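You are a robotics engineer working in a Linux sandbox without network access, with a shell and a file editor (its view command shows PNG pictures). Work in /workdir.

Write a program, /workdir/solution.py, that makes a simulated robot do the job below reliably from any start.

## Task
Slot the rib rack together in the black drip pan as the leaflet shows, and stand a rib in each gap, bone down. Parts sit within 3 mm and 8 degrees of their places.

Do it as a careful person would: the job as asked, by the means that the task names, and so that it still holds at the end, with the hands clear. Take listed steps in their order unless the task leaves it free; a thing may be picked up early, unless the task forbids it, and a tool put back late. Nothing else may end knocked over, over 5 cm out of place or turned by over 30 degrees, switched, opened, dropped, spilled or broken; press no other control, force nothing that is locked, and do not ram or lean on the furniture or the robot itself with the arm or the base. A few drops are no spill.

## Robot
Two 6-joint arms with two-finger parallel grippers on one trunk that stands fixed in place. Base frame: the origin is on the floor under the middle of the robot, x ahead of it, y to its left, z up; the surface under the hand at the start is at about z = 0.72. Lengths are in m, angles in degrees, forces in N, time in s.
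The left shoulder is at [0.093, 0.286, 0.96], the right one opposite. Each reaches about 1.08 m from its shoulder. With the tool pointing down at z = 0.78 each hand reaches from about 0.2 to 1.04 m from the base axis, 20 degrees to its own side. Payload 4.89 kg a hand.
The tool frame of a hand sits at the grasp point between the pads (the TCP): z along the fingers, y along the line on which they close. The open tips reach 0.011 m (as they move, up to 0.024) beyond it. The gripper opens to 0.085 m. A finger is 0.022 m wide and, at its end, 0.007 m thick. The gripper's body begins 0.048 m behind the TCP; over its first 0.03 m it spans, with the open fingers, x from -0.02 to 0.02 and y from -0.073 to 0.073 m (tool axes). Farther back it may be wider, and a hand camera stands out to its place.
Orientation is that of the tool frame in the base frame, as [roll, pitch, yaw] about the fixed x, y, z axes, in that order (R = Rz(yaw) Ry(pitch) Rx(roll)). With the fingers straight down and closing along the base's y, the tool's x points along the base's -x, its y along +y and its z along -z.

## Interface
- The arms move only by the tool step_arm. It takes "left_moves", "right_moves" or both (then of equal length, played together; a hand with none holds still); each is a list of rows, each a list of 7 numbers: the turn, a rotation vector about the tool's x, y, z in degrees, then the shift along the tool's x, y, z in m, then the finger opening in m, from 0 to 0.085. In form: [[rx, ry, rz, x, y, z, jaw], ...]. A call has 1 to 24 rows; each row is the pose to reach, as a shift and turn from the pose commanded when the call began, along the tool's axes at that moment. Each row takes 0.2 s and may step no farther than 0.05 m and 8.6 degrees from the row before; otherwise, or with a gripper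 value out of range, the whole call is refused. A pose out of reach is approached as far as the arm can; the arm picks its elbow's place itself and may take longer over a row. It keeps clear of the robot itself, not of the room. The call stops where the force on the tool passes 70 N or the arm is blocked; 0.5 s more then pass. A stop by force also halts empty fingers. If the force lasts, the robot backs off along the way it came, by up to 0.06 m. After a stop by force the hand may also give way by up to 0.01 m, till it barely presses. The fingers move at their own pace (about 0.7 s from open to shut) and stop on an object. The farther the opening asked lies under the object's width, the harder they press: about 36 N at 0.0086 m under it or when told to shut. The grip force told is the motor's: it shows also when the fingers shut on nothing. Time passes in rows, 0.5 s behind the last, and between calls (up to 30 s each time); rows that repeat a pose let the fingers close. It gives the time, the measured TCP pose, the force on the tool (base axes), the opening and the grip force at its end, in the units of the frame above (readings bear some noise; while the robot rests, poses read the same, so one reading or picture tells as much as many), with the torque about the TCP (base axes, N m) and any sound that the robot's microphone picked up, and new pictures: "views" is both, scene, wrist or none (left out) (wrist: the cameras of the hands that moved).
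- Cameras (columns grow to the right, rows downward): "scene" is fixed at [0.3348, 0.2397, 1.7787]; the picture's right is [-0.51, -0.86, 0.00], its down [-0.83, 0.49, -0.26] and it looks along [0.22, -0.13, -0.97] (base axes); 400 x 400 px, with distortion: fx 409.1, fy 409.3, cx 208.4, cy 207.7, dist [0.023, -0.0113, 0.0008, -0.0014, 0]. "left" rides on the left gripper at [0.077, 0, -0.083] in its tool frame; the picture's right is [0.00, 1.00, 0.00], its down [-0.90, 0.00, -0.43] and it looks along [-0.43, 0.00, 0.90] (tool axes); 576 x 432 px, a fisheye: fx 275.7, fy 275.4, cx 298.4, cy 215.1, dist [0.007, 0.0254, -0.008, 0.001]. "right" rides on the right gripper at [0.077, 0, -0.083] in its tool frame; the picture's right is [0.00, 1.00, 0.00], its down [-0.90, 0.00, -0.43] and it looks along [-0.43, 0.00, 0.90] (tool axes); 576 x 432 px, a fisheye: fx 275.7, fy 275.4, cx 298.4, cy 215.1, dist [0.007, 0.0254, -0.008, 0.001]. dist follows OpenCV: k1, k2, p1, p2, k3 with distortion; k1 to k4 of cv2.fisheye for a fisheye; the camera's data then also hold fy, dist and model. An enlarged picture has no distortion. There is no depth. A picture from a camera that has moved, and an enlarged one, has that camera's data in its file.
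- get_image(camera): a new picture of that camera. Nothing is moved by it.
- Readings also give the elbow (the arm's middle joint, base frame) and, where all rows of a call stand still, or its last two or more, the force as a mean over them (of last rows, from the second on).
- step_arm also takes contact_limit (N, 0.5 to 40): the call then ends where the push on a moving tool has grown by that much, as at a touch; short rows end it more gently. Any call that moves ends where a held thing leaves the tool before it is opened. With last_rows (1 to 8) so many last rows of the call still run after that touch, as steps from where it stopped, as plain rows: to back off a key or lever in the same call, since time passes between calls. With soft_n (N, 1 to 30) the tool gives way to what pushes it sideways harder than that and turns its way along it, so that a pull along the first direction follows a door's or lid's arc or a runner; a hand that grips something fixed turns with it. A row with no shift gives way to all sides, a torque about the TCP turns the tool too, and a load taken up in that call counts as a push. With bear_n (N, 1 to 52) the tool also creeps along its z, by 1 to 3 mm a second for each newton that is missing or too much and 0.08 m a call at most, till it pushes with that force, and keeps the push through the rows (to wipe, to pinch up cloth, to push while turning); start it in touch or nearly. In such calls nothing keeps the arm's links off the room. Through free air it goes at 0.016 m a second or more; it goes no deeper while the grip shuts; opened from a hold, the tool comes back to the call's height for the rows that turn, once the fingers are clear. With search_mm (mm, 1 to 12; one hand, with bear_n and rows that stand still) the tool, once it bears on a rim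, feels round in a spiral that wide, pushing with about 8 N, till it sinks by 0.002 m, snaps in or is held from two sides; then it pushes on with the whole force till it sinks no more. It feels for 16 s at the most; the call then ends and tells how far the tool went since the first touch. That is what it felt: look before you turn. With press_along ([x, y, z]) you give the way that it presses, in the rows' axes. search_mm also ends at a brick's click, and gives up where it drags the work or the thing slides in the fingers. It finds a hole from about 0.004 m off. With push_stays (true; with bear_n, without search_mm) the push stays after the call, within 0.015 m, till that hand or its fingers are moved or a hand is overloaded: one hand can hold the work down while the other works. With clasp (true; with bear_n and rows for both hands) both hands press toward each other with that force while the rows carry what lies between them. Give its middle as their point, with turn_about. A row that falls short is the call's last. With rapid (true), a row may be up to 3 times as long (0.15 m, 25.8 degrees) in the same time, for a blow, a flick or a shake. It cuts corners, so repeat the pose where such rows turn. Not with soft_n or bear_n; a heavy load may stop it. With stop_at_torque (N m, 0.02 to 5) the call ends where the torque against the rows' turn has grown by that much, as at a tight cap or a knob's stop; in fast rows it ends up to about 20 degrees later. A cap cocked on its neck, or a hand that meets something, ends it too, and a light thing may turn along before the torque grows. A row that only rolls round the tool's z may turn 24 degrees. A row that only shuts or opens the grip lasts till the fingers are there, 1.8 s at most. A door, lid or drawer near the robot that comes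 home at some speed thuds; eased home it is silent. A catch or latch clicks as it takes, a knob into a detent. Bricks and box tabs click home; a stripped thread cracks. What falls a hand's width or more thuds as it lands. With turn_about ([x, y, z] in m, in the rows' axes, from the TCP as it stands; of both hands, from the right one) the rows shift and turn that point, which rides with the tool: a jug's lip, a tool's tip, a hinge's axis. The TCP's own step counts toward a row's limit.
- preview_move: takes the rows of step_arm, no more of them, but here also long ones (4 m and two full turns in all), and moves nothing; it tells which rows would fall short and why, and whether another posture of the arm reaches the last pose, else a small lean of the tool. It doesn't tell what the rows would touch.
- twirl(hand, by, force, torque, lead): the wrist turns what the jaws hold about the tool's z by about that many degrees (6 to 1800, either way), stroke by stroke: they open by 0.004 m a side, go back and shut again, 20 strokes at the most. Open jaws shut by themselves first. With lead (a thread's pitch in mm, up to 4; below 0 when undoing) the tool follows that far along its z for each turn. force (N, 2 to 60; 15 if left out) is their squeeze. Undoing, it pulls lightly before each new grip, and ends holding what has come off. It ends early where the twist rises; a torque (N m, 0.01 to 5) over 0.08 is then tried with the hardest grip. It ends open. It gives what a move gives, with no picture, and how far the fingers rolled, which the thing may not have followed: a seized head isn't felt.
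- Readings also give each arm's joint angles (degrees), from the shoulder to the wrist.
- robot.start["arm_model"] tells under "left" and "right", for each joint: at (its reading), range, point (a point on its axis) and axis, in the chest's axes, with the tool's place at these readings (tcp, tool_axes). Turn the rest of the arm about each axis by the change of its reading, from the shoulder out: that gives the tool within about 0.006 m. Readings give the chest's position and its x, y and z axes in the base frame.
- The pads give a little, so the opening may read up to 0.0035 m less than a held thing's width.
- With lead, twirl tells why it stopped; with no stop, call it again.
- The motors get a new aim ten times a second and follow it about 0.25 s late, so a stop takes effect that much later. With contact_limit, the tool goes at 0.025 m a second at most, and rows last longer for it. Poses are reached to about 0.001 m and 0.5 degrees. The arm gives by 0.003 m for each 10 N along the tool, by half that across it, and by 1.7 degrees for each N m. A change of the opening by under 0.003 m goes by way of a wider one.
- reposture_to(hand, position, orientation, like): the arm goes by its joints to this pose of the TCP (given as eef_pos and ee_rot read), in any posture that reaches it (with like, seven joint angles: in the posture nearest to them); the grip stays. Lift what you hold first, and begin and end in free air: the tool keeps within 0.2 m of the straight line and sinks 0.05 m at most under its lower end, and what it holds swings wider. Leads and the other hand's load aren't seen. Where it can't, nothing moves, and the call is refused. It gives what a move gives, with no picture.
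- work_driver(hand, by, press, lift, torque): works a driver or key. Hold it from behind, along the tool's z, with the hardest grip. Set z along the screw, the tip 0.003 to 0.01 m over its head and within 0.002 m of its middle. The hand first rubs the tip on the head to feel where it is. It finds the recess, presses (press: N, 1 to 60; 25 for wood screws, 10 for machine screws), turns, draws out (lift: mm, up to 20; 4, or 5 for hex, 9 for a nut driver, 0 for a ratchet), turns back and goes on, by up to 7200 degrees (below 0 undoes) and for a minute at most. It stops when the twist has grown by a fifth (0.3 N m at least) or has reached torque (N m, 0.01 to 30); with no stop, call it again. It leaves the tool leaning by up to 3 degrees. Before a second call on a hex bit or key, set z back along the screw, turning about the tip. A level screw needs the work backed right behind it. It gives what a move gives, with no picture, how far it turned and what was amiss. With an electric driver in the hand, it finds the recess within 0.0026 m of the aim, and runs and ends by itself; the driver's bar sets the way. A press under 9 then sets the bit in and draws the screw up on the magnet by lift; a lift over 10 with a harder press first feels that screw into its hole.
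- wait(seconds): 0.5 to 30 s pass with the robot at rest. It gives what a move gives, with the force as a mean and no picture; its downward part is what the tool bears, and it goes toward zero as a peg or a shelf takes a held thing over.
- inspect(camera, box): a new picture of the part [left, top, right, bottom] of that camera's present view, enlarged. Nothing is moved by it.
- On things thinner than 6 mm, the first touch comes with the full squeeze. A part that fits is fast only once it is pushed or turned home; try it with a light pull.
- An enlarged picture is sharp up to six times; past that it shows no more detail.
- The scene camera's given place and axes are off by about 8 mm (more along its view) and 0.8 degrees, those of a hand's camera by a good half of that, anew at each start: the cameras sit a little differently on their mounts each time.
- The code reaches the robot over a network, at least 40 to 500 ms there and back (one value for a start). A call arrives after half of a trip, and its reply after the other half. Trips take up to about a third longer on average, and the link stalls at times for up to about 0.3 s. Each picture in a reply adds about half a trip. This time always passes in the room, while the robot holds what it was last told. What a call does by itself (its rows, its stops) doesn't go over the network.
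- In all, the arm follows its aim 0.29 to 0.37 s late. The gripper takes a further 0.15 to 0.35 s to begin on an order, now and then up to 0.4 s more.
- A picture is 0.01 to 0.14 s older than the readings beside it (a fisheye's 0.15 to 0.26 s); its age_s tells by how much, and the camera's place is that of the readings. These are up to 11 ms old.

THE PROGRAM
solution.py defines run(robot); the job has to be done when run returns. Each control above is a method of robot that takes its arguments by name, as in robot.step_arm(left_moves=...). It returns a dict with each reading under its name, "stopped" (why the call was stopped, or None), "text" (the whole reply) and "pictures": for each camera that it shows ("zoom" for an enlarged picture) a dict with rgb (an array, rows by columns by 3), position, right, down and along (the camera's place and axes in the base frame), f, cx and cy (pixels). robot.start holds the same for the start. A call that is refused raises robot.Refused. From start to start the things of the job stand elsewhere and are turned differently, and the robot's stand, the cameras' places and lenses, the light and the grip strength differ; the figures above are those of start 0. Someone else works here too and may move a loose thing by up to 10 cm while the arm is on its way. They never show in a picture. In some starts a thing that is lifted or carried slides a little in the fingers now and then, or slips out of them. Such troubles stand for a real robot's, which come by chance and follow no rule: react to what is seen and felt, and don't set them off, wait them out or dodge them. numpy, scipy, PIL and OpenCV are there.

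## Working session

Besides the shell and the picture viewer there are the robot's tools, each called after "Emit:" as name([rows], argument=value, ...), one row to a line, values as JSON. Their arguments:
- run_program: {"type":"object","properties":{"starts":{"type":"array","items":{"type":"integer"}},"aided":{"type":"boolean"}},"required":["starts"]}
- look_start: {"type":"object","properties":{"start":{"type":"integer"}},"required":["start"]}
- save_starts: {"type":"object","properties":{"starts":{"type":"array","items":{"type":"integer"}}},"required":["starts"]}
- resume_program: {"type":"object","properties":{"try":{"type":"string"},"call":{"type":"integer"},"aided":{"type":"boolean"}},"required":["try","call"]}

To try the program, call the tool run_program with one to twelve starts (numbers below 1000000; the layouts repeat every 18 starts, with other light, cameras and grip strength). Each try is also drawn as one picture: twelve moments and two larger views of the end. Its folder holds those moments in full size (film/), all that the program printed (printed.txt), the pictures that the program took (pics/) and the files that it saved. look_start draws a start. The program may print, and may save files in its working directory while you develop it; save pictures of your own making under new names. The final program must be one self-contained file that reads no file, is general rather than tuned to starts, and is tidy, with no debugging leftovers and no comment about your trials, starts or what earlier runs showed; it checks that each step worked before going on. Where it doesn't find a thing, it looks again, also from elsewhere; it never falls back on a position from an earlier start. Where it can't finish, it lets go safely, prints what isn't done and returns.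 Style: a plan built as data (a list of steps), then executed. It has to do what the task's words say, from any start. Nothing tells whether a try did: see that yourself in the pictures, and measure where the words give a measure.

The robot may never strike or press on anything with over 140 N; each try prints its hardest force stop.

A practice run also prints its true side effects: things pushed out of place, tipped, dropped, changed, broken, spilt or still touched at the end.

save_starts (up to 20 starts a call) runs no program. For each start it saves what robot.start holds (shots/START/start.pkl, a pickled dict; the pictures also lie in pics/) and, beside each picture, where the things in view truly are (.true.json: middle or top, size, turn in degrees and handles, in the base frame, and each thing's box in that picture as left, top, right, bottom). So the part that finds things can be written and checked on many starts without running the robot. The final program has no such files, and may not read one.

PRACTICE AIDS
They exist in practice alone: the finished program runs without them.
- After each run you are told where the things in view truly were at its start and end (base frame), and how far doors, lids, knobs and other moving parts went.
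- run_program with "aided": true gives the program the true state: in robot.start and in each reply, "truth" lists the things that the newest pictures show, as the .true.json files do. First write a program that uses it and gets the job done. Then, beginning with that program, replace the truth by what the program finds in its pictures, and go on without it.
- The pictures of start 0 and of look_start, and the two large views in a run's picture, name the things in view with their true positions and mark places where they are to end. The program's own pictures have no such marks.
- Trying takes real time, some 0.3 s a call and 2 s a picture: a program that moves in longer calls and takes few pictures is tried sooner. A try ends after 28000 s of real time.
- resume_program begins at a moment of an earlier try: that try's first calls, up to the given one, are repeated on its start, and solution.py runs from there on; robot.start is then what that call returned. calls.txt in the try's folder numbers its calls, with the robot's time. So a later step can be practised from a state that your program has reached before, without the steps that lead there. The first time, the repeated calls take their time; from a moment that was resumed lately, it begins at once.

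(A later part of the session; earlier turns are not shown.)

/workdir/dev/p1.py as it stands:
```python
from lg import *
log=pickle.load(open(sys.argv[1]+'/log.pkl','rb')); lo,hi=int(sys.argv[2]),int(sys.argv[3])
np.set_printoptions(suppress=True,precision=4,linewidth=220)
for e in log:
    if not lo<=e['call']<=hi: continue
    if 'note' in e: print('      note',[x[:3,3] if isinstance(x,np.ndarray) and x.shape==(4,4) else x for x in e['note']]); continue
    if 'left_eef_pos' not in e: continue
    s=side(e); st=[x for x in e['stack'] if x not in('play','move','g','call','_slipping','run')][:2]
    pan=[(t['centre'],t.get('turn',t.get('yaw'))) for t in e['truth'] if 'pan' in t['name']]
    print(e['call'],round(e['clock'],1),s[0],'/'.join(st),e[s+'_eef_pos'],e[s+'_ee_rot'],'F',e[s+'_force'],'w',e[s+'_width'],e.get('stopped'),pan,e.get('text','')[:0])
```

Emit:
run_program(starts=[264,267,271,272,266,268,270], aided=true)

```text
start 264: the program ran to its end; ended at 1305 s after 599 calls; force stops 0; side effects: none; picture: runs/045_start264/film.png
truly, at the start (base frame, m): long slotted rail middle [0.812, 0.207, 0.746], turned -2.0 degrees; long slotted rail middle [0.813, 0.242, 0.746], turned -2.0 degrees; divider plate middle [0.738, 0.279, 0.76], turned -2.0 degrees; divider plate middle [0.89, 0.274, 0.76], turned -2.0 degrees; divider plate middle [0.739, 0.314, 0.76], turned -2.0 degrees; divider plate middle [0.891, 0.309, 0.76], turned -2.0 degrees; divider plate middle [0.74, 0.349, 0.76], turned -2.0 degrees; rubbed beef rib middle [0.645, -0.292, 0.75], turned -88.0 degrees; rubbed beef rib middle [0.73, -0.286, 0.75], turned 99.0 degrees; rubbed beef rib middle [0.943, -0.175, 0.746], turned -2.0 degrees; rubbed beef rib middle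 [0.855, -0.292, 0.75], turned -92.0 degrees; grooved plate stand middle [0.814, 0.277, 0.73], turned -92.0 degrees; white rib tray middle [0.75, -0.292, 0.727], turned -90.0 degrees; black drip pan middle [0.76, -0.007, 0.732], turned -90.0 degrees; glaze cup middle [0.68, -0.446, 0.735], turned -90.0 degrees; slaw cup middle [0.8, -0.446, 0.735], turned -90.0 degrees
truly, at the end (base frame, m): long slotted rail middle [0.795, -0.008, 0.742], turned 90.0 degrees; long slotted rail middle [0.725, -0.008, 0.742], turned 90.0 degrees; divider plate middle [0.76, -0.118, 0.762], turned 0.0 degrees; divider plate middle [0.759, 0.048, 0.762], turned 0.0 degrees; divider plate middle [0.76, -0.062, 0.762], turned 0.0 degrees; divider plate middle [0.759, 0.102, 0.762], turned 0.0 degrees; divider plate middle [0.76, -0.008, 0.762], turned 0.0 degrees; rubbed beef rib middle [0.645, -0.292, 0.75], turned -88.0 degrees; rubbed beef rib middle [0.73, -0.286, 0.75], turned 99.0 degrees; rubbed beef rib middle [0.943, -0.175, 0.746], turned -2.0 degrees; rubbed beef rib middle [0.855, -0.292, 0.75], turned -92.0 degrees; brown takeaway box left lid wing middle [0.627, -0.643, 0.721], turned to 0.0 degrees (shut 90.0, open 0.0); glaze cup middle [0.68, -0.446, 0.735], turned -90.0 degrees; brown takeaway box left back ear middle [0.617, -0.755, 0.721], turned to 0.0 degrees (shut 90.0, open 0.0)
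truly, parts that move: brown takeaway box lid flap turns from 90 (shut) to 0 (open) degrees: 0 at the start, 0 to 0 on the way, 0 at the end; brown takeaway box left lid wing turns from 90 (shut) to 0 (open) degrees: 0 at the start, 0 to 0 on the way, 0 at the end; brown takeaway box left back ear turns from 90 (shut) to 0 (open) degrees: 0 at the start, 0 to 0 on the way, 0 at the end

start 267: the program ran to its end; ended at 777 s after 419 calls; force stops 0; side effects: none; picture: runs/045_start267/film.png
truly, at the start (base frame, m): long slotted rail middle [0.704, 0.237, 0.746], turned 0.0 degrees; long slotted rail middle [0.704, 0.272, 0.746], turned 0.0 degrees; divider plate middle [0.628, 0.308, 0.76], turned 0.0 degrees; divider plate middle [0.78, 0.307, 0.76], turned 0.0 degrees; divider plate middle [0.628, 0.343, 0.76], turned 0.0 degrees; divider plate middle [0.78, 0.342, 0.76], turned 0.0 degrees; divider plate middle [0.629, 0.378, 0.76], turned 0.0 degrees; rubbed beef rib middle [0.584, -0.232, 0.75], turned -93.0 degrees; rubbed beef rib middle [0.654, -0.238, 0.75], turned -98.0 degrees; rubbed beef rib middle [0.875, -0.04, 0.746], turned -121.0 degrees; rubbed beef rib middle [0.753, -0.248, 0.75], turned -49.0 degrees; grooved plate stand middle [0.704, 0.307, 0.73], turned -90.0 degrees; white rib tray middle [0.688, -0.241, 0.727], turned -95.0 degrees; black drip pan middle [0.71, 0.043, 0.732], turned -90.0 degrees; glaze cup middle [0.63, -0.396, 0.735], turned -90.0 degrees; slaw cup middle [0.75, -0.396, 0.735], turned -90.0 degrees
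truly, at the end (base frame, m): long slotted rail middle [0.674, 0.043, 0.742], turned 90.0 degrees; long slotted rail middle [0.745, 0.043, 0.742], turned 90.0 degrees; divider plate middle [0.71, -0.067, 0.762], turned 0.0 degrees; divider plate middle [0.709, 0.098, 0.762], turned 0.0 degrees; divider plate middle [0.709, -0.012, 0.762], turned -1.0 degrees; divider plate middle [0.709, 0.153, 0.762], turned 0.0 degrees; divider plate middle [0.709, 0.042, 0.762], turned 0.0 degrees; rubbed beef rib middle [0.584, -0.232, 0.75], turned -93.0 degrees; rubbed beef rib middle [0.654, -0.238, 0.75], turned -98.0 degrees; rubbed beef rib middle [0.875, -0.04, 0.746], turned -121.0 degrees; rubbed beef rib middle [0.753, -0.248, 0.75], turned -49.0 degrees; brown takeaway box left lid wing middle [0.577, -0.593, 0.721], turned to 0.0 degrees (shut 90.0, open 0.0); brown takeaway box left back ear middle [0.567, -0.705, 0.721], turned to 0.0 degrees (shut 90.0, open 0.0); glaze cup middle [0.63, -0.396, 0.735], turned -90.0 degrees; brown takeaway box lid middle [0.69, -0.596, 0.721], turned to 0.0 degrees (shut 90.0, open 0.0); brown takeaway box lid flap middle [0.69, -0.493, 0.721], turned to 0.0 degrees (shut 90.0, open 0.0)
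truly, parts that move: brown takeaway box lid flap turns from 90 (shut) to 0 (open) degrees: 0 at the start, 0 to 0 on the way, 0 at the end; brown takeaway box left lid wing turns from 90 (shut) to 0 (open) degrees: 0 at the start, 0 to 0 on the way, 0 at the end; brown takeaway box left back ear turns from 90 (shut) to 0 (open) degrees: 0 at the start, 0 to 0 on the way, 0 at the end; brown takeaway box lid turns from 90 (shut) to 0 (open) degrees: 0 at the start, 0 to 0 on the way, 0 at the end

start 271: the program ran to its end; ended at 1042 s after 494 calls; force stops 0; side effects: none; picture: runs/045_start271/film.png
truly, at the start (base frame, m): long slotted rail middle [0.758, 0.204, 0.746], turned 8.0 degrees; long slotted rail middle [0.754, 0.239, 0.746], turned 8.0 degrees; divider plate middle [0.674, 0.264, 0.76], turned 8.0 degrees; divider plate middle [0.825, 0.284, 0.76], turned 8.0 degrees; divider plate middle [0.669, 0.298, 0.76], turned 8.0 degrees; divider plate middle [0.82, 0.318, 0.76], turned 8.0 degrees; divider plate middle [0.665, 0.333, 0.76], turned 8.0 degrees; rubbed beef rib middle [0.594, -0.134, 0.746], turned -112.0 degrees; rubbed beef rib middle [0.684, -0.3, 0.75], turned -93.0 degrees; rubbed beef rib middle [0.754, -0.3, 0.75], turned -89.0 degrees; rubbed beef rib middle [0.951, -0.247, 0.746], turned 82.0 degrees; grooved plate stand middle [0.749, 0.274, 0.73], turned -82.0 degrees; black drip pan middle [0.76, -0.007, 0.732], turned -90.0 degrees; white rib tray middle [0.719, -0.3, 0.727], turned -90.0 degrees
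truly, at the end (base frame, m): long slotted rail middle [0.795, -0.006, 0.742], turned -90.0 degrees; long slotted rail middle [0.725, -0.007, 0.742], turned -90.0 degrees; divider plate middle [0.76, -0.117, 0.762], turned 0.0 degrees; divider plate middle [0.76, -0.061, 0.762], turned 0.0 degrees; divider plate middle [0.76, -0.006, 0.762], turned 0.0 degrees; divider plate middle [0.76, 0.103, 0.762], turned 0.0 degrees; divider plate middle [0.76, 0.049, 0.762], turned 0.0 degrees; rubbed beef rib middle [0.594, -0.134, 0.746], turned -112.0 degrees; rubbed beef rib middle [0.684, -0.3, 0.75], turned -93.0 degrees; rubbed beef rib middle [0.754, -0.3, 0.75], turned -89.0 degrees; rubbed beef rib middle [0.951, -0.247, 0.746], turned 82.0 degrees; brown takeaway box left lid wing middle [0.627, -0.643, 0.721], turned to 0.0 degrees (shut 90.0, open 0.0); glaze cup middle [0.68, -0.446, 0.735], turned -90.0 degrees; brown takeaway box left back ear middle [0.617, -0.755, 0.721], turned to 0.0 degrees (shut 90.0, open 0.0)
truly, parts that move: brown takeaway box lid flap turns from 90 (shut) to 0 (open) degrees: 0 at the start, 0 to 0 on the way, 0 at the end; brown takeaway box left lid wing turns from 90 (shut) to 0 (open) degrees: 0 at the start, 0 to 0 on the way, 0 at the end; brown takeaway box left back ear turns from 90 (shut) to 0 (open) degrees: 0 at the start, 0 to 0 on the way, 0 at the end

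start 272: the program ran to its end; ended at 1066 s after 532 calls; force stops 0; side effects: none; picture: runs/045_start272/film.png
truly, at the start (base frame, m): long slotted rail middle [0.775, 0.209, 0.746], turned 6.0 degrees; long slotted rail middle [0.772, 0.244, 0.746], turned 6.0 degrees; divider plate middle [0.692, 0.271, 0.76], turned 6.0 degrees; divider plate middle [0.844, 0.287, 0.76], turned 6.0 degrees; divider plate middle [0.689, 0.306, 0.76], turned 6.0 degrees; divider plate middle [0.84, 0.321, 0.76], turned 6.0 degrees; divider plate middle [0.685, 0.341, 0.76], turned 6.0 degrees; rubbed beef rib middle [0.569, -0.327, 0.746], turned -85.0 degrees; rubbed beef rib middle [0.727, -0.294, 0.75], turned -96.0 degrees; rubbed beef rib middle [0.946, -0.226, 0.746], turned -90.0 degrees; rubbed beef rib middle [0.867, -0.302, 0.75], turned -95.0 degrees; grooved plate stand middle [0.768, 0.279, 0.73], turned -84.0 degrees; white rib tray middle [0.762, -0.296, 0.727], turned -93.0 degrees; glaze cup middle [0.68, -0.446, 0.735], turned -90.0 degrees; slaw cup middle [0.8, -0.446, 0.735], turned -90.0 degrees; black drip pan middle [0.76, -0.007, 0.732], turned -90.0 degrees
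truly, at the end (base frame, m): long slotted rail middle [0.795, -0.007, 0.742], turned -90.0 degrees; long slotted rail middle [0.725, -0.006, 0.742], turned -90.0 degrees; divider plate middle [0.76, -0.117, 0.762], turned 0.0 degrees; divider plate middle [0.76, 0.048, 0.762], turned 0.0 degrees; divider plate middle [0.76, -0.062, 0.762], turned 0.0 degrees; divider plate middle [0.759, 0.103, 0.762], turned 0.0 degrees; divider plate middle [0.76, -0.006, 0.762], turned 0.0 degrees; rubbed beef rib middle [0.569, -0.327, 0.746], turned -85.0 degrees; rubbed beef rib middle [0.727, -0.294, 0.75], turned -96.0 degrees; rubbed beef rib middle [0.946, -0.226, 0.746], turned -90.0 degrees; rubbed beef rib middle [0.867, -0.302, 0.75], turned -95.0 degrees; brown takeaway box left lid wing middle [0.627, -0.643, 0.721], turned to 0.0 degrees (shut 90.0, open 0.0); glaze cup middle [0.68, -0.446, 0.735], turned -90.0 degrees; brown takeaway box left back ear middle [0.617, -0.755, 0.721], turned to 0.0 degrees (shut 90.0, open 0.0)
truly, parts that move: brown takeaway box lid flap turns from 90 (shut) to 0 (open) degrees: 0 at the start, 0 to 0 on the way, 0 at the end; brown takeaway box left lid wing turns from 90 (shut) to 0 (open) degrees: 0 at the start, 0 to 0 on the way, 0 at the end; brown takeaway box left back ear turns from 90 (shut) to 0 (open) degrees: 0 at the start, 0 to 0 on the way, 0 at the end

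start 266: the program ran to its end; ended at 2690 s after 1125 calls; force stops 0; side effects: none; picture: runs/045_start266/film.png
truly, at the start (base frame, m): long slotted rail middle [0.706, 0.202, 0.746], turned -4.0 degrees; long slotted rail middle [0.709, 0.237, 0.746], turned -4.0 degrees; divider plate middle [0.635, 0.277, 0.76], turned -4.0 degrees; divider plate middle [0.787, 0.266, 0.76], turned -4.0 degrees; divider plate middle [0.638, 0.312, 0.76], turned -4.0 degrees; divider plate middle [0.79, 0.301, 0.76], turned -4.0 degrees; divider plate middle [0.641, 0.347, 0.76], turned -4.0 degrees; rubbed beef rib middle [0.627, -0.296, 0.75], turned -88.0 degrees; rubbed beef rib middle [0.77, -0.302, 0.75], turned 23.0 degrees; rubbed beef rib middle [0.929, 0.049, 0.746], turned 73.0 degrees; rubbed beef rib middle [0.959, -0.281, 0.746], turned 109.0 degrees; grooved plate stand middle [0.711, 0.271, 0.73], turned -94.0 degrees; white rib tray middle [0.732, -0.296, 0.727], turned -90.0 degrees; glaze cup middle [0.68, -0.446, 0.735], turned -90.0 degrees; slaw cup middle [0.8, -0.446, 0.735], turned -90.0 degrees; black drip pan middle [0.76, -0.007, 0.732], turned -90.0 degrees
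truly, at the end (base frame, m): long slotted rail middle [0.703, 0.171, 0.733], turned -4.0 degrees; long slotted rail middle [0.795, -0.008, 0.742], turned -90.0 degrees; divider plate middle [0.636, 0.279, 0.76], turned -4.0 degrees; divider plate middle [0.787, 0.267, 0.76], turned -4.0 degrees; divider plate middle [0.638, 0.314, 0.76], turned -4.0 degrees; divider plate middle [0.79, 0.302, 0.76], turned -4.0 degrees; divider plate middle [0.641, 0.349, 0.76], turned -4.0 degrees; rubbed beef rib middle [0.627, -0.296, 0.75], turned -88.0 degrees; rubbed beef rib middle [0.77, -0.302, 0.75], turned 23.0 degrees; rubbed beef rib middle [0.929, 0.049, 0.746], turned 73.0 degrees; rubbed beef rib middle [0.959, -0.281, 0.746], turned 109.0 degrees; brown takeaway box left lid wing middle [0.627, -0.643, 0.721], turned to 0.0 degrees (shut 90.0, open 0.0); glaze cup middle [0.68, -0.446, 0.735], turned -90.0 degrees; brown takeaway box left back ear middle [0.617, -0.755, 0.721], turned to 0.0 degrees (shut 90.0, open 0.0)
truly, parts that move: brown takeaway box lid flap turns from 90 (shut) to 0 (open) degrees: 0 at the start, 0 to 0 on the way, 0 at the end; brown takeaway box left lid wing turns from 90 (shut) to 0 (open) degrees: 0 at the start, 0 to 0 on the way, 0 at the end; brown takeaway box left back ear turns from 90 (shut) to 0 (open) degrees: 0 at the start, 0 to 0 on the way, 0 at the end; brown takeaway box right lid wing turns from 90 (shut) to 0 (open) degrees: 0 at the start, 0 to 0 on the way, 0 at the end; brown takeaway box lid turns from 90 (shut) to 0 (open) degrees: 0 at the start, 0 to 0 on the way, 0 at the end
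Stopped: a rail could not be fitted. Not done: rail 2 in its clips; divider 1 across the rails; divider 2 across the rails; divider 3 across the rails; divider 4 across the rails; divider 5 across the rails; hands clear.

start 268: the program ran to its end; ended at 1033 s after 454 calls; force stops 0; side effects: none; picture: runs/045_start268/film.png
truly, at the start (base frame, m): long slotted rail middle [0.804, 0.196, 0.746], turned 5.0 degrees; long slotted rail middle [0.801, 0.23, 0.746], turned 5.0 degrees; divider plate middle [0.722, 0.258, 0.76], turned 5.0 degrees; divider plate middle [0.874, 0.272, 0.76], turned 5.0 degrees; divider plate middle [0.719, 0.293, 0.76], turned 5.0 degrees; divider plate middle [0.87, 0.307, 0.76], turned 5.0 degrees; divider plate middle [0.716, 0.328, 0.76], turned 5.0 degrees; rubbed beef rib middle [0.64, -0.293, 0.75], turned -89.0 degrees; rubbed beef rib middle [0.71, -0.294, 0.75], turned -94.0 degrees; rubbed beef rib middle [0.78, -0.294, 0.75], turned -90.0 degrees; rubbed beef rib middle [0.989, -0.312, 0.746], turned -107.0 degrees; grooved plate stand middle [0.798, 0.265, 0.73], turned -85.0 degrees; black drip pan middle [0.76, -0.007, 0.732], turned -90.0 degrees; white rib tray middle [0.745, -0.294, 0.727], turned -91.0 degrees
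truly, at the end (base frame, m): long slotted rail middle [0.721, -0.007, 0.742], turned 90.0 degrees; long slotted rail middle [0.792, -0.007, 0.742], turned 90.0 degrees; divider plate middle [0.756, -0.117, 0.762], turned 0.0 degrees; divider plate middle [0.757, 0.048, 0.762], turned 0.0 degrees; divider plate middle [0.756, -0.062, 0.762], turned 0.0 degrees; divider plate middle [0.757, 0.103, 0.762], turned 0.0 degrees; divider plate middle [0.756, -0.007, 0.762], turned 0.0 degrees; rubbed beef rib middle [0.64, -0.293, 0.75], turned -89.0 degrees; rubbed beef rib middle [0.71, -0.294, 0.75], turned -94.0 degrees; rubbed beef rib middle [0.78, -0.294, 0.75], turned -90.0 degrees; rubbed beef rib middle [0.989, -0.312, 0.746], turned -107.0 degrees; brown takeaway box left lid wing middle [0.627, -0.643, 0.721], turned to 0.0 degrees (shut 90.0, open 0.0); glaze cup middle [0.68, -0.446, 0.735], turned -90.0 degrees; brown takeaway box left back ear middle [0.617, -0.755, 0.721], turned to 0.0 degrees (shut 90.0, open 0.0)
truly, parts that move: brown takeaway box lid flap turns from 90 (shut) to 0 (open) degrees: 0 at the start, 0 to 0 on the way, 0 at the end; brown takeaway box left lid wing turns from 90 (shut) to 0 (open) degrees: 0 at the start, 0 to 0 on the way, 0 at the end; brown takeaway box left back ear turns from 90 (shut) to 0 (open) degrees: 0 at the start, 0 to 0 on the way, 0 at the end

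start 270: the program ran to its end; ended at 2055 s after 869 calls; force stops 0; side effects: none; picture: runs/045_start270/film.png
truly, at the start (base frame, m): long slotted rail middle [0.68, 0.251, 0.746], turned 2.0 degrees; long slotted rail middle [0.678, 0.286, 0.746], turned 2.0 degrees; divider plate middle [0.601, 0.318, 0.76], turned 2.0 degrees; divider plate middle [0.753, 0.324, 0.76], turned 2.0 degrees; divider plate middle [0.6, 0.353, 0.76], turned 2.0 degrees; divider plate middle [0.752, 0.359, 0.76], turned 2.0 degrees; divider plate middle [0.598, 0.388, 0.76], turned 2.0 degrees; rubbed beef rib middle [0.6, -0.238, 0.75], turned -92.0 degrees; rubbed beef rib middle [0.67, -0.243, 0.75], turned -97.0 degrees; rubbed beef rib middle [0.74, -0.248, 0.75], turned -93.0 degrees; rubbed beef rib middle [0.809, -0.253, 0.75], turned -96.0 degrees; grooved plate stand middle [0.677, 0.321, 0.73], turned -88.0 degrees; white rib tray middle [0.705, -0.245, 0.727], turned -94.0 degrees; black drip pan middle [0.71, 0.043, 0.732], turned -90.0 degrees; glaze cup middle [0.63, -0.396, 0.735], turned -90.0 degrees; slaw cup middle [0.75, -0.396, 0.735], turned -90.0 degrees
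truly, at the end (base frame, m): long slotted rail middle [0.675, 0.043, 0.742], turned -90.0 degrees; long slotted rail middle [0.745, 0.043, 0.742], turned -90.0 degrees; divider plate middle [0.71, -0.067, 0.762], turned 0.0 degrees; divider plate middle [0.71, -0.012, 0.762], turned 0.0 degrees; divider plate middle [0.709, 0.043, 0.762], turned 0.0 degrees; divider plate middle [0.71, 0.153, 0.762], turned 1.0 degrees; divider plate middle [0.71, 0.098, 0.762], turned 1.0 degrees; rubbed beef rib middle [0.6, -0.238, 0.75], turned -92.0 degrees; rubbed beef rib middle [0.67, -0.243, 0.75], turned -97.0 degrees; rubbed beef rib middle [0.74, -0.248, 0.75], turned -93.0 degrees; rubbed beef rib middle [0.809, -0.253, 0.75], turned -96.0 degrees; brown takeaway box left lid wing middle [0.577, -0.593, 0.721], turned to 0.0 degrees (shut 90.0, open 0.0); brown takeaway box left back ear middle [0.567, -0.705, 0.721], turned to 0.0 degrees (shut 90.0, open 0.0); glaze cup middle [0.63, -0.396, 0.735], turned -90.0 degrees; brown takeaway box lid middle [0.69, -0.596, 0.721], turned to 0.0 degrees (shut 90.0, open 0.0); brown takeaway box lid flap middle [0.69, -0.493, 0.721], turned to 0.0 degrees (shut 90.0, open 0.0)
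truly, parts that move: brown takeaway box lid flap turns from 90 (shut) to 0 (open) degrees: 0 at the start, 0 to 0 on the way, 0 at the end; brown takeaway box left lid wing turns from 90 (shut) to 0 (open) degrees: 0 at the start, 0 to 0 on the way, 0 at the end; brown takeaway box left back ear turns from 90 (shut) to 0 (open) degrees: 0 at the start, 0 to 0 on the way, 0 at the end; brown takeaway box lid turns from 90 (shut) to 0 (open) degrees: 0 at the start, 0 to 0 on the way, 0 at the end; brown takeaway box right lid wing turns from 90 (shut) to 0 (open) degrees: 0 at the start, 0 to 0 on the way, 0 at the end
```

```bash
cd /workdir/dev; cp good_039.txt ../solution.py; python3 brief.py '045_*'; python3 n1.py 045_start266 44 420 rail | cut -c1-170 | grep -v "lower\|work\|press\|feel\|let_go\|locate_plates" | head -90
```

```text
045_start264 raL raL SLIP-rail-p@81 ff=88/0.67 ok g(0,1) shove@110 ff=88/0.73 ok g(0,1) !!148:stopped in row 8 (left hand):  hand_over:Dropped(@148 take:Dropped(@148 ff=90/0.75 ok g(0,1) hand_over@193 raR diR diR diL SLIP-divider-p@266 ff=59/0.64 ok g(0,1) UP@304 diL shove@325 g(0,0) shove@337 g(0,0) diR SLIP-divider-s@360 ff=67/0.71 ok g(0,1) shove@391 ff=68/0.61 ok g(0,1) shove@422 ff=88/0.67 ok g(0,1) hand_over@469 diL shove@487 ff=45/0.37 no ff=45/0.35 no g(0,0) shove@555 g(0,0) shove@568 g(0,0) diL
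045_start266 raL SLIP-rail-p@48 ff=48/0.43 ok g(0,1) raL UP@120 raN@124 raN@128 ff=48/0.38 no ff=55/0.41 no ff=0/0.34 no ff=78/0.32 no ff=86/0.33 no ff=38/0.29 no ff=4/0.40 no ff=58/0.38 no g(1,0) ff=54/0.35 no no ff=97/0.32 no no ff=60/0.30 no ff=105/0.33 no no ff=38/0.33 no no ff=1/0.50 ok g(0,1) raN@423 ff=49/0.38 no no ff=73/0.35 no no ff=94/0.29 no no ff=67/0.31 no no ff=84/0.40 no no ff=1/0.53 ok g(0,1) raN@547 ff=50/0.36 ok g(0,1) ff=49/0.32 no no ff=46/0.34 no no ff=77/0.31 no no ff=99/0.30 no no ff=100/0.32 no no ff=82/0.27 no no ff=91/0.36 no no ff=47/0.39 ok g(0,1) ff=4/0.40 ok g(0,1) raN@768 ff=30/0.35 no no ff=54/0.39 no no ff=112/0.34 no no ff=76/0.33 no no ff=89/0.40 no no ff=1/0.39 no no ff=2/0.41 ok g(0,1) raN@941 ff=86/0.29 no no ff=49/0.34 no no ff=10/0.33 no no ff=79/0.33 no no ff=99/0.29 no no ff=4/0.29 no no ff=113/0.29 no no ff=47/0.37 no no g(1,0) ff=55/0.35 ok g(0,1)
045_start267 raL SLIP-rail-s@48 ff=41/0.38 ok g(0,1) raL shove@113 ff=39/0.35 ok g(0,1) UP@157 raL diR diR diL SLIP-divider-p@234 ff=41/0.51 ok g(0,1) UP@278 diL shove@299 g(0,0) diR SLIP-divider-s@322 ff=49/0.46 ok g(0,1) UP@367 diL shove@388 g(0,0) diL
045_start268 raL SLIP-rail-p@48 ff=1/0.61 ok g(0,1) raL w3 UP@119 raL diR diR diR SLIP-divider-p@205 ff=44/0.32 no ff=26/0.33 no ff=36/0.42 ok g(0,1) UP@286 diL shove@307 g(0,0) shove@319 g(0,0) diR SLIP-divider-s@342 ff=56/0.59 ok g(0,1) UP@381 diL w4 shove@412 g(0,0) diR w3
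045_start270 take:Dropped(@42 g(0,0) raL SLIP-rail-p@64 ff=74/0.37 no ff=101/0.43 no ff=72/0.28 no ff=89/0.27 no ff=17/0.33 no ff=94/0.29 no ff=96/0.28 no ff=53/0.41 no g(1,0) raL ff=64/0.41 no no ff=101/0.42 no no ff=79/0.33 no no ff=56/0.31 no no ff=73/0.35 no no ff=50/0.30 no no ff=44/0.28 no no ff=104/0.40 no no g(1,0) ff=102/0.43 no no no ff=65/0.42 ok g(0,1) shove@469 ff=25/0.32 no no no ff=103/0.45 no ok g(0,1) shove@542 ff=74/0.56 ok g(0,1) shove@572 ff=93/0.49 ok g(0,1) hand_over@624 raR diR diR take:Dropped(@691 g(0,0) diL SLIP-divider-p@713 ff=86/0.83 ok g(0,1) hand_over@757 diR diR SLIP-divider-s@785 ff=89/0.75 ok g(0,1) diL hand_over@854 diL
045_start271 raL raL SLIP-rail-p@76 ff=45/0.50 ok g(0,1) raN@116 UP@130 raN@134 shove@140 ff=46/0.40 ok g(0,1) shove@177 ff=46/0.42 ok g(0,1) UP@221 raL diR diR diR SLIP-divider-p@297 ff=50/0.29 no ff=49/0.64 ok g(0,1) UP@354 diL w3 diL SLIP-divider-s@394 ff=58/0.61 ok g(0,1) UP@432 diL w3 shove@462 g(0,0) diR
045_start272 raL raL SLIP-rail-s@70 ff=59/0.58 ok g(0,1) shove@101 ff=94/0.58 ok g(0,1) hand_over@147 raL diR diR diL SLIP-divider-p@233 ff=59/0.59 ok g(0,1) UP@271 diL shove@301 g(0,0) diR SLIP-divider-s@324 ff=78/0.41 ok g(0,1) shove@361 ff=79/0.51 ok g(0,1) diN@407 shove@412 ff=50/0.30 no ff=64/0.56 ok g(0,1) UP@469 diL shove@491 g(0,0) diL
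44 truth ((-0.056, 0.174, 0.131), -4.0, 24)
45 l _dropping/fit_plate [-0.0575  0.1639  0.0821] F [0.3, 0.0, -2.2] w 0.0026  ((-0.055, 0.173, 0.06), -4.0, 24)
46 l _dropping/fit_plate [-0.0597  0.1648  0.0523] F [0.3, 0.6, -1.9] w 0.0026  ((-0.058, 0.174, 0.031), -4.0, 24)
47 l set_jaw/_dropping [-0.0597  0.1647  0.0524] F [0.6, -0.1, -0.4] w 0.0161  ((-0.058, 0.172, 0.017), -4.0, 21)
48 l _dropping/fit_plate [-0.06    0.1641  0.1529] F [1.5, -0.4, 0.0] w 0.0161  ((-0.058, 0.171, 0.014), -1.0, 46)
      SLIP rail-p [-0.0593  0.1648  0.1527]t156
      find_fallen [-0.0572  0.1704  0.0129]t48 48/0.43
      verified [-0.0572  0.1704  0.0129]t48 0.43 [-0.0572  0.1705  0.0128]t47
      gather rail 0 1
      confirm rail 0.0013 [-0.0525  0.2436  0.026 ]t0
83 l get_hold/take [-0.0527  0.2431  0.0946] F [1.0, 0.3, 1.0] w 0.0183 
      confirm rail 0.0003 [-0.0521  0.2436  0.026 ]t0
85 l close_on/get_hold [-0.0526  0.2429  0.0882] F [0.0, 0.7, 0.1] w 0.0183 
86 l close_on/get_hold [-0.0521  0.244   0.0545] F [-0.5, -0.3, 0.3] w 0.0183 
87 l set_jaw/close_on [-0.0522  0.244   0.0545] F [-0.1, -0.6, 0.4] w 0.0029 
      close_on rail left True 0.0029 [-0.1 -0.6  0.4] 
88 l lift/take [-0.0513  0.2437  0.0739] F [-0.1, -0.3, -1.9] w 0.0029  ((-0.05, 0.244, 0.045), -4.0, 0)
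89 truth ((-0.051, 0.243, 0.134), -4.0, 0)
      take rail left left [-0.0521  0.2436  0.026 ]t0 1.9453 
90 truth ((0.035, 0.0, 0.133), -90.0, 0)
92 truth ((-0.005, 0.001, 0.222), 0.0, 0)
94 truth ((-0.101, -0.042, 0.226), -8.0, 31)
96 truth ((-0.033, 0.077, 0.223), 3.0, 23)
98 truth ((0.036, -0.002, 0.132), -90.0, 0)
99 truth ((0.037, -0.002, 0.058), -90.0, 0)
      confirm rail 0.0002 [-0.0572  0.1703  0.0128]t47
111 l get_hold/take [-0.1296  0.1634  0.0828] F [0.1, -0.9, 0.3] w 0.0259 
      confirm rail 0.0002 [-0.0572  0.1705  0.0128]t47
113 l close_on/get_hold [-0.129   0.1646  0.077 ] F [-0.1, -0.6, 0.1] w 0.0259 
114 l close_on/get_hold [-0.1281  0.1662  0.0425] F [0.8, 0.0, 0.6] w 0.0259 
115 l stand_up/close_on [-0.1278  0.171   0.0425] F [-0.1, 1.3, -0.6] w 0.0259 
116 l stand_up/close_on [-0.127   0.1749  0.0452] F [-0.6, -0.9, -0.1] w 0.0262  ((-0.058, 0.173, 0.014), -2.0, 46)
117 l stand_up/close_on [-0.1265  0.1789  0.0483] F [-0.5, 0.1, -0.2] w 0.0255  ((-0.058, 0.175, 0.014), -3.0, 46)
118 l stand_up/close_on [-0.1265  0.181   0.0498] F [-0.3, -1.2, 1.1] w 0.0209  ((-0.057, 0.178, 0.014), -4.0, 46)
119 l stand_up/close_on [-0.1263  0.1823  0.0524] F [-0.8, -5.4, 5.9] w 0.0161  ((-0.057, 0.179, 0.015), -4.0, 39)
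120 l stand_up/close_on [-0.1263  0.1823  0.0537] F [-2.4, -8.6, 12.5] w 0.0115  ((-0.057, 0.18, 0.015), -4.0, 35)
      stand_up True [-2.4 -8.6 12.5]
121 l set_jaw/close_on [-0.1255  0.1823  0.0571] F [-4.1, -7.9, 22.0] w 0.0002  ((-0.057, 0.185, 0.017), -4.0, 25)
122 l set_jaw/close_on [-0.1255  0.1825  0.0576] F [0.6, 0.0, 0.4] w 0.0259  ((-0.057, 0.178, 0.013), -4.0, 47)
      close_on rail left False 0.0259 [0.6 0.  0.4] 
123 l get_hold/take [-0.1196  0.1858  0.0914] F [0.3, -0.3, -0.2] w 0.0259 
124 l get_hold/take [-0.12    0.187   0.1368] F [-0.3, -0.5, 0.9] w 0.0259 
      take rail left None [-0.0569  0.1838  0.0186]t0 6.5392 
      confirm rail None [-0.0569  0.1838  0.0186]t0
      take rail left None [-0.0569  0.1838  0.0186]t0 2.4366 
      find_fallen [-0.0568  0.1777  0.0116]t48 48/0.38
      verified [-0.0568  0.1777  0.0116]t48 0.38 None
      find_fallen [-0.0565  0.179   0.0129]t55 55/0.41
      verified [-0.0565  0.179   0.0129]t55 0.41 None
      find_fallen [ 0.0281 -0.0007  0.0348]t0 0/0.34
      verified [ 0.0281 -0.0007  0.0348]t0 0.34 None
      find_fallen [ 0.062  -0.0203  0.016 ]t78 78/0.32
      verified [ 0.062  -0.0203  0.016 ]t78 0.32 None
      find_fallen [-0.0057 -0.175   0.0068]t86 86/0.33
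      verified [-0.0057 -0.175   0.0068]t86 0.33 None
      find_fallen [-0.0521 -0.1871  0.0137]t38 38/0.29
      verified [-0.0521 -0.1871  0.0137]t38 0.29 None
      find_fallen [0.0332 0.0524 0.0214]t4 4/0.40
      verified [0.0332 0.0524 0.0214]t4 0.4 None
      find_fallen [-0.0566  0.1794  0.0143]t58 58/0.38
      verified [-0.0566  0.1794  0.0143]t58 0.38 None
      gather rail 1 0
      find_fallen [-0.0563  0.1791  0.015 ]t54 54/0.35
      verified [-0.0563  0.1791  0.015 ]t54 0.35 None
      verified [-0.0565  0.1792  0.0216]t50 0.32 None
      find_fallen [-0.0587  0.2998  0.0195]t97 97/0.32
      verified [-0.0587  0.2998  0.0195]t97 0.32 None
      verified [-0.0563  0.1791  0.0149]t54 0.31 None
      find_fallen [ 0.268  -0.0167  0.012 ]t60 60/0.30
      verified [ 0.268  -0.0167  0.012 ]t60 0.3 None
      verified [0.0485 0.0049 0.0414]t85 0.25 None
      find_fallen [ 0.0586 -0.0207  0.0244]t105 105/0.33
      verified [ 0.0586 -0.0207  0.0244]t105 0.33 None
      verified [ 0.0585 -0.0124  0.0247]t74 0.29 None
      find_fallen [-0.0137 -0.3656  0.0383]t38 38/0.33
      verified [-0.0137 -0.3656  0.0383]t38 0.33 None
      verified [ 0.0685 -0.0197  0.0124]t92 0.32 None
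      find_fallen [-0.0593  0.1614  0.0117]t1 1/0.50
      verified [-0.0593  0.1614  0.0117]t1 0.5 [-0.0594  0.1747  0.0159]t40
      gather rail 0 1
```

```bash
cd /workdir/dev; python3 n1.py 045_start264 140 149 rail | cut -c1-200; python3 p1.py ../runs/045_start264 147 148 | cut -c1-300; python3 n1.py 045_start270 63 65 rail | cut -c1-200; export OMP_NUM_THREADS=1 OPENBLAS_NUM_THREADS=1; timeout 500 python3 offline.py | cut -c1-220
```

```text
      confirm rail 0.0001 [-0.0942  0.1768  0.0014]t90
141 l close_on/get_hold [-0.1236  0.1764  0.06  ] F [0.5, -0.6, 0.2] w 0.048 
142 l close_on/get_hold [-0.1217  0.1767  0.0257] F [0.0, -0.4, -0.1] w 0.048 
143 l close_on/get_hold [-0.122   0.1764  0.0212] F [0.7, 0.2, 0.1] w 0.048 STOP
144 l close_on/get_hold [-0.1219  0.1764  0.0212] F [-0.8, 0.6, 0.7] w 0.048 
145 l set_jaw/close_on [-0.1219  0.1768  0.0231] F [-1.6, 1.6, 3.3] w 0.036 
      close_on rail left True 0.036 [-1.6  1.6  3.3] 
146 l lift/take [-0.1216  0.1759  0.0417] F [0.4, -0.7, -1.3] w 0.036  ((-0.095, 0.176, 0.02), 0.0, 90)
147 truth ((-0.097, 0.176, 0.114), 0.0, 90)
148 truth ((-0.091, 0.127, 0.026), 0.0, 90)
      hand_over raised Dropped()
      take raised Dropped()
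147 332.5 l go/travel [0.6366, 0.1697, 0.8554] [-179.8, 0.0, 179.4] F [-0.2, -0.3, -3.1] w 0.036 None [([0.76, -0.007, 0.732], -90.0)] 
148 334.7 l go/travel [0.6579, 0.0038, 0.8842] [-145.0, 0.1, 179.9] F [0.2, -0.1, 0.1] w 0.0241 stopped in row 8 (left hand): the held thing left the tool; the commanded pose is now the measured one [([0.76, -0.007, 0.732], -90.0)] 
      note ['hand_over', 'raised', 'Dropped()']
      note ['take', 'raised', 'Dropped()']
63 l set_jaw/_dropping [-0.0288  0.1643  0.0529] F [-0.8, -0.5, 0.2] w 0.0159  ((-0.028, 0.174, 0.017), 2.0, 26)
64 l _dropping/fit_plate [-0.0294  0.1648  0.1525] F [-0.5, -0.2, -0.5] w 0.0159  ((-0.028, 0.174, 0.009), 2.0, 63)
      SLIP rail-p [-0.0292  0.1643  0.1528]t156
0 [0.71 0.04] l0.2 l1.4 r0.4 r5.0 l0.4 l0.4 [l 160 t28 h-88 3.0] l0.5 | r0.2 r0.2 r0.2 r0.2 2s
1 [ 0.76 -0.01] l0.2 l2.1 r0.4 r6.2 r0.4 r1.5 [l 160 t28 h-82 2.9] r0.4 | r0.2 r0.2 r0.2 r0.6 2s
2 [ 0.76 -0.01] l0.2 l3.4 r0.4 r1.5 l1.5 [l 160 t28 h-109 2.9] r0.4 [l 190 t28 h-84 3.4] r0.4 | r0.2 r0.2 r0.2 r1.5 3s
3 no stand
4 [ 0.76 -0.06] r0.2 r0.9 r0.0 r1.4 r0.4 r2.3 r0.4 | r0.2 r0.2 r0.2 r0.5 0s
5 [ 0.76 -0.06] r0.2 r2.1 r0.0 r2.2 r0.4 r3.2 r0.4 | r0.2 r0.2 r0.2 none[ 1.   -0.26] 1s
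6 [ 0.76 -0.01] l0.2 l1.0 r0.4 r3.7 r0.4 r4.8 r1.4 | r0.2 r0.2 r0.2 r0.5 1s
7 [0.76 0.09] l0.2 l0.9 l0.4 l2.8 l0.4 l5.7 l0.4 | l0.2 r0.2 r0.2 r0.2 0s
8 [ 0.76 -0.02] l0.2 r2.1 r0.4 r3.7 r0.4 l0.8 [l 160 t28 h-90 2.9] r0.4 | r0.2 r0.2 r0.2 r0.2 2s
9 [ 0.76 -0.21] r0.2 r0.9 r0.0 r0.0 r0.0 r0.4 r0.0 | r0.2 r0.2 r0.2 r0.2 0s
10 [0.76 0.04] l0.2 l1.3 r1.4 l1.4 l1.4 [l 190 t28 h-93 3.4] l0.4 [l 70 t28 h-93 6.2] l5.2 | r0.2 r0.2 r0.2 r1.4 4s
11 [ 0.76 -0.11] r0.5 r3.8 r0.4 r2.9 r0.4 r4.8 r1.2 | r0.1 r0.2 r0.2 r0.6 1s
12 [ 0.76 -0.01] l0.2 l2.2 r1.4 r4.2 l3.8 [l 160 t28 h-117 3.9] r1.4 [l 35 t28 h-117 29.5] [l 110 t28 h-117 6.5] | r0.2 r0.2 r0.2 r0.4 3s
13 [ 0.71 -0.11] r0.2 r0.9 r0.0 r1.5 r0.0 r1.5 r0.0 | r0.2 r0.2 r0.2 r0.2 0s
14 [ 0.76 -0.01] r0.2 l2.0 r0.4 r3.7 l0.6 l0.4 [l 70 t28 h-94 3.3] r2.3 | r0.1 r0.2 r1.4 r2.8 2s
15 [0.71 0.04] l0.2 l0.9 r0.4 r5.8 r1.4 l1.4 [l 190 t28 h-90 3.5] l0.5 | r0.1 r0.2 r0.2 r0.5 2s
16 [ 0.76 -0.01] l0.2 l1.7 r1.2 r1.5 r2.3 [l 110 t28 h-110 3.1] r1.5 [l 160 t28 h-110 4.0] r1.5 | r0.2 r0.2 r0.2 r1.4 4s
17 [ 0.76 -0.01] l0.2 l3.2 r0.4 r4.3 l1.1 l0.8 [l 70 t28 h-93 4.1] r3.1 | r0.2 r2.5 r0.2 l2.8 6s
```

```bash
cd /workdir; ls; ls src dev | head -100; wc -l src/*.py; cat dev/offline.py; cat dev/build.py
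```

```text
dev
pics
runs
shots
solution.py
src
start0
tab.py
dev:
a1.py
a2.py
acc.py
base.py
brief.py
build.py
cases.py
collect.py
drag1.py
drops.py
ds.py
e1.py
e10.py
e11.py
e12.py
e13.py
e14.py
e15.py
e16.py
e17.py
e18.py
e19.py
e2.py
e20.py
e21.py
e3.py
e4.py
e5.py
e6.py
e7.py
e8.py
e9.py
ends.py
ev.py
fake.py
fb.py
good_027.txt
good_028.txt
good_039.txt
lean.py
lg.py
mini.py
mont.py
n1.py
off.py
off2.py
off3.py
offline.py
p1.py
pl.py
prog.py
rand.py
randmix.py
randplate.py
randplate2.py
randrib.py
rb.py
reach.py
rel.py
sh1.py
shrub.py
slip.py
spy.py
src_039
src_043
stub.py
t.py
t2.py
tb.py
w1.py

src:
00_head.py
10_geometry.py
20_camera.py
30_arm.py
40_calibration.py
41_fitting.py
42_pan.py
43_plates.py
44_ribs.py
45_fallen.py
50_moves.py
55_looking.py
57_grips.py
60_handling.py
65_job.py
70_plan.py
    68 src/00_head.py
   112 src/10_geometry.py
   128 src/20_camera.py
   157 src/30_arm.py
    70 src/40_calibration.py
   146 src/41_fitting.py
    56 src/42_pan.py
    90 src/43_plates.py
   124 src/44_ribs.py
   180 src/45_fallen.py
   106 src/50_moves.py
   209 src/55_looking.py
   263 src/57_grips.py
   209 src/60_handling.py
   230 src/65_job.py
    37 src/70_plan.py
  2185 total
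from ds import *
from reach import truth
class R: pass
_ST={}
def stands():
    if not _ST:
        for d in sorted(glob.glob('/workdir/runs/01[4-9]_*')):
            if not os.path.exists(d+'/log.pkl'): continue
            n=int(d.split('start')[1])%18
            for e in pickle.load(open(d+'/log.pkl','rb')):
                T=things(e.get('truth',[]))
                if n not in _ST and sum(t.kind in('rail','divider') for t in T)==7 and any(t.kind=='stand' for t in T): _ST[n]=T
    return _ST
def job(i):
    r=R(); r.start=pickle.load(open(f'/workdir/shots/{i}/start.pkl','rb')); j=Job(r)
    T=things([t for t in truth(i) if 'centre' in t]); g=lambda k:[t for t in T if t.kind==k]
    j.pan=(g('pan') or [find_pan(j.first_views)[0]])[0]; j.stand=(g('stand') or [None])[0]; j.ribs=g('rib'); j.shrub=j.pan.place[:2]+SHRUB_CORNER
    j.leaflet=Thing('leaflet',shift(j.pan.place[0]+0.24,j.pan.place[1],TABLE)@turn('z',90)@turn('x',20)@shift(0,-0.04,0.14))
    j.stock=g('rail')+g('divider')
    if j.stand is not None and len(j.stock)<7:
        j.stock=[Thing('rail',j.stand.pose@shift(0,y,0.0155)) for y in(-0.07,-0.035)]+[Thing('divider',j.stand.pose@shift(x,y,0.0295)) for x,y in((-.076,0),(.076,0),(-.076,.035),(.076,.035),(-.076,.07))]
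    return j
def regular(i):
    j=job(i); out=[]; t0=time.time()
    if j.stand is None: return f'{i} no stand'
    for st in PLAN:
        if st.action!='fit_plate': continue
        for _ in range(2):
            P=j.plates_for(st); g=None
            for p in P:
                g=j.plan_grip(p,j.seat(st))
                if g: break
            if g: out.append(f"{g.hand.side[0]}{g.cost:.1f}"); j.forget(p); j.rack.append(st); break
            u=j.plan_push(P[0],j.seat(st))
            if not u: out.append('NOPUSH'); break
            out.append(f"[{u.hand.side[0]} {np.linalg.norm(u.stroke)*1000:.0f} t{180-tilt(u.tool):.0f} h{heading(u.tool):.0f} {u.cost:.1f}]"); P[0].pose=moved(P[0].pose,u.stroke-0.01*unit(u.stroke))
    loose=list(j.ribs); out.append('|')
    for st in gaps():
        gs=[(j.plan_grip(r,j.seat(st)),r) for r in loose]
        if not gs: break
        g,r=min(gs,key=lambda x:x[0].cost if x[0] else 99); loose.remove(r)
        out.append(f"{g.hand.side[0]}{g.cost:.1f}" if g else 'none'+str(r.place[:2])); r.pose=j.seat(st)
    return ' '.join([str(i),str(j.pan.place[:2]),*out,f'{time.time()-t0:.0f}s'])
if __name__=='__main__':
    from multiprocessing import Pool
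    with Pool(2) as p:
        for l in p.imap(regular,range(18)): print(l)
import sys,glob
parts=[open(f).read().rstrip('\n') for f in sorted(glob.glob('/workdir/src/[0-9]*.py'))]
src='\n\n\n'.join(parts)+'\n'
open('/workdir/dev/prog.py','w').write(src)
for extra in sys.argv[1:]: src+='\n\n'+open(f'/workdir/dev/{extra}.py').read()
open('/workdir/solution.py','w').write(src)
compile(src,'solution','exec'); print(len(src.split('\n')),'lines')
```

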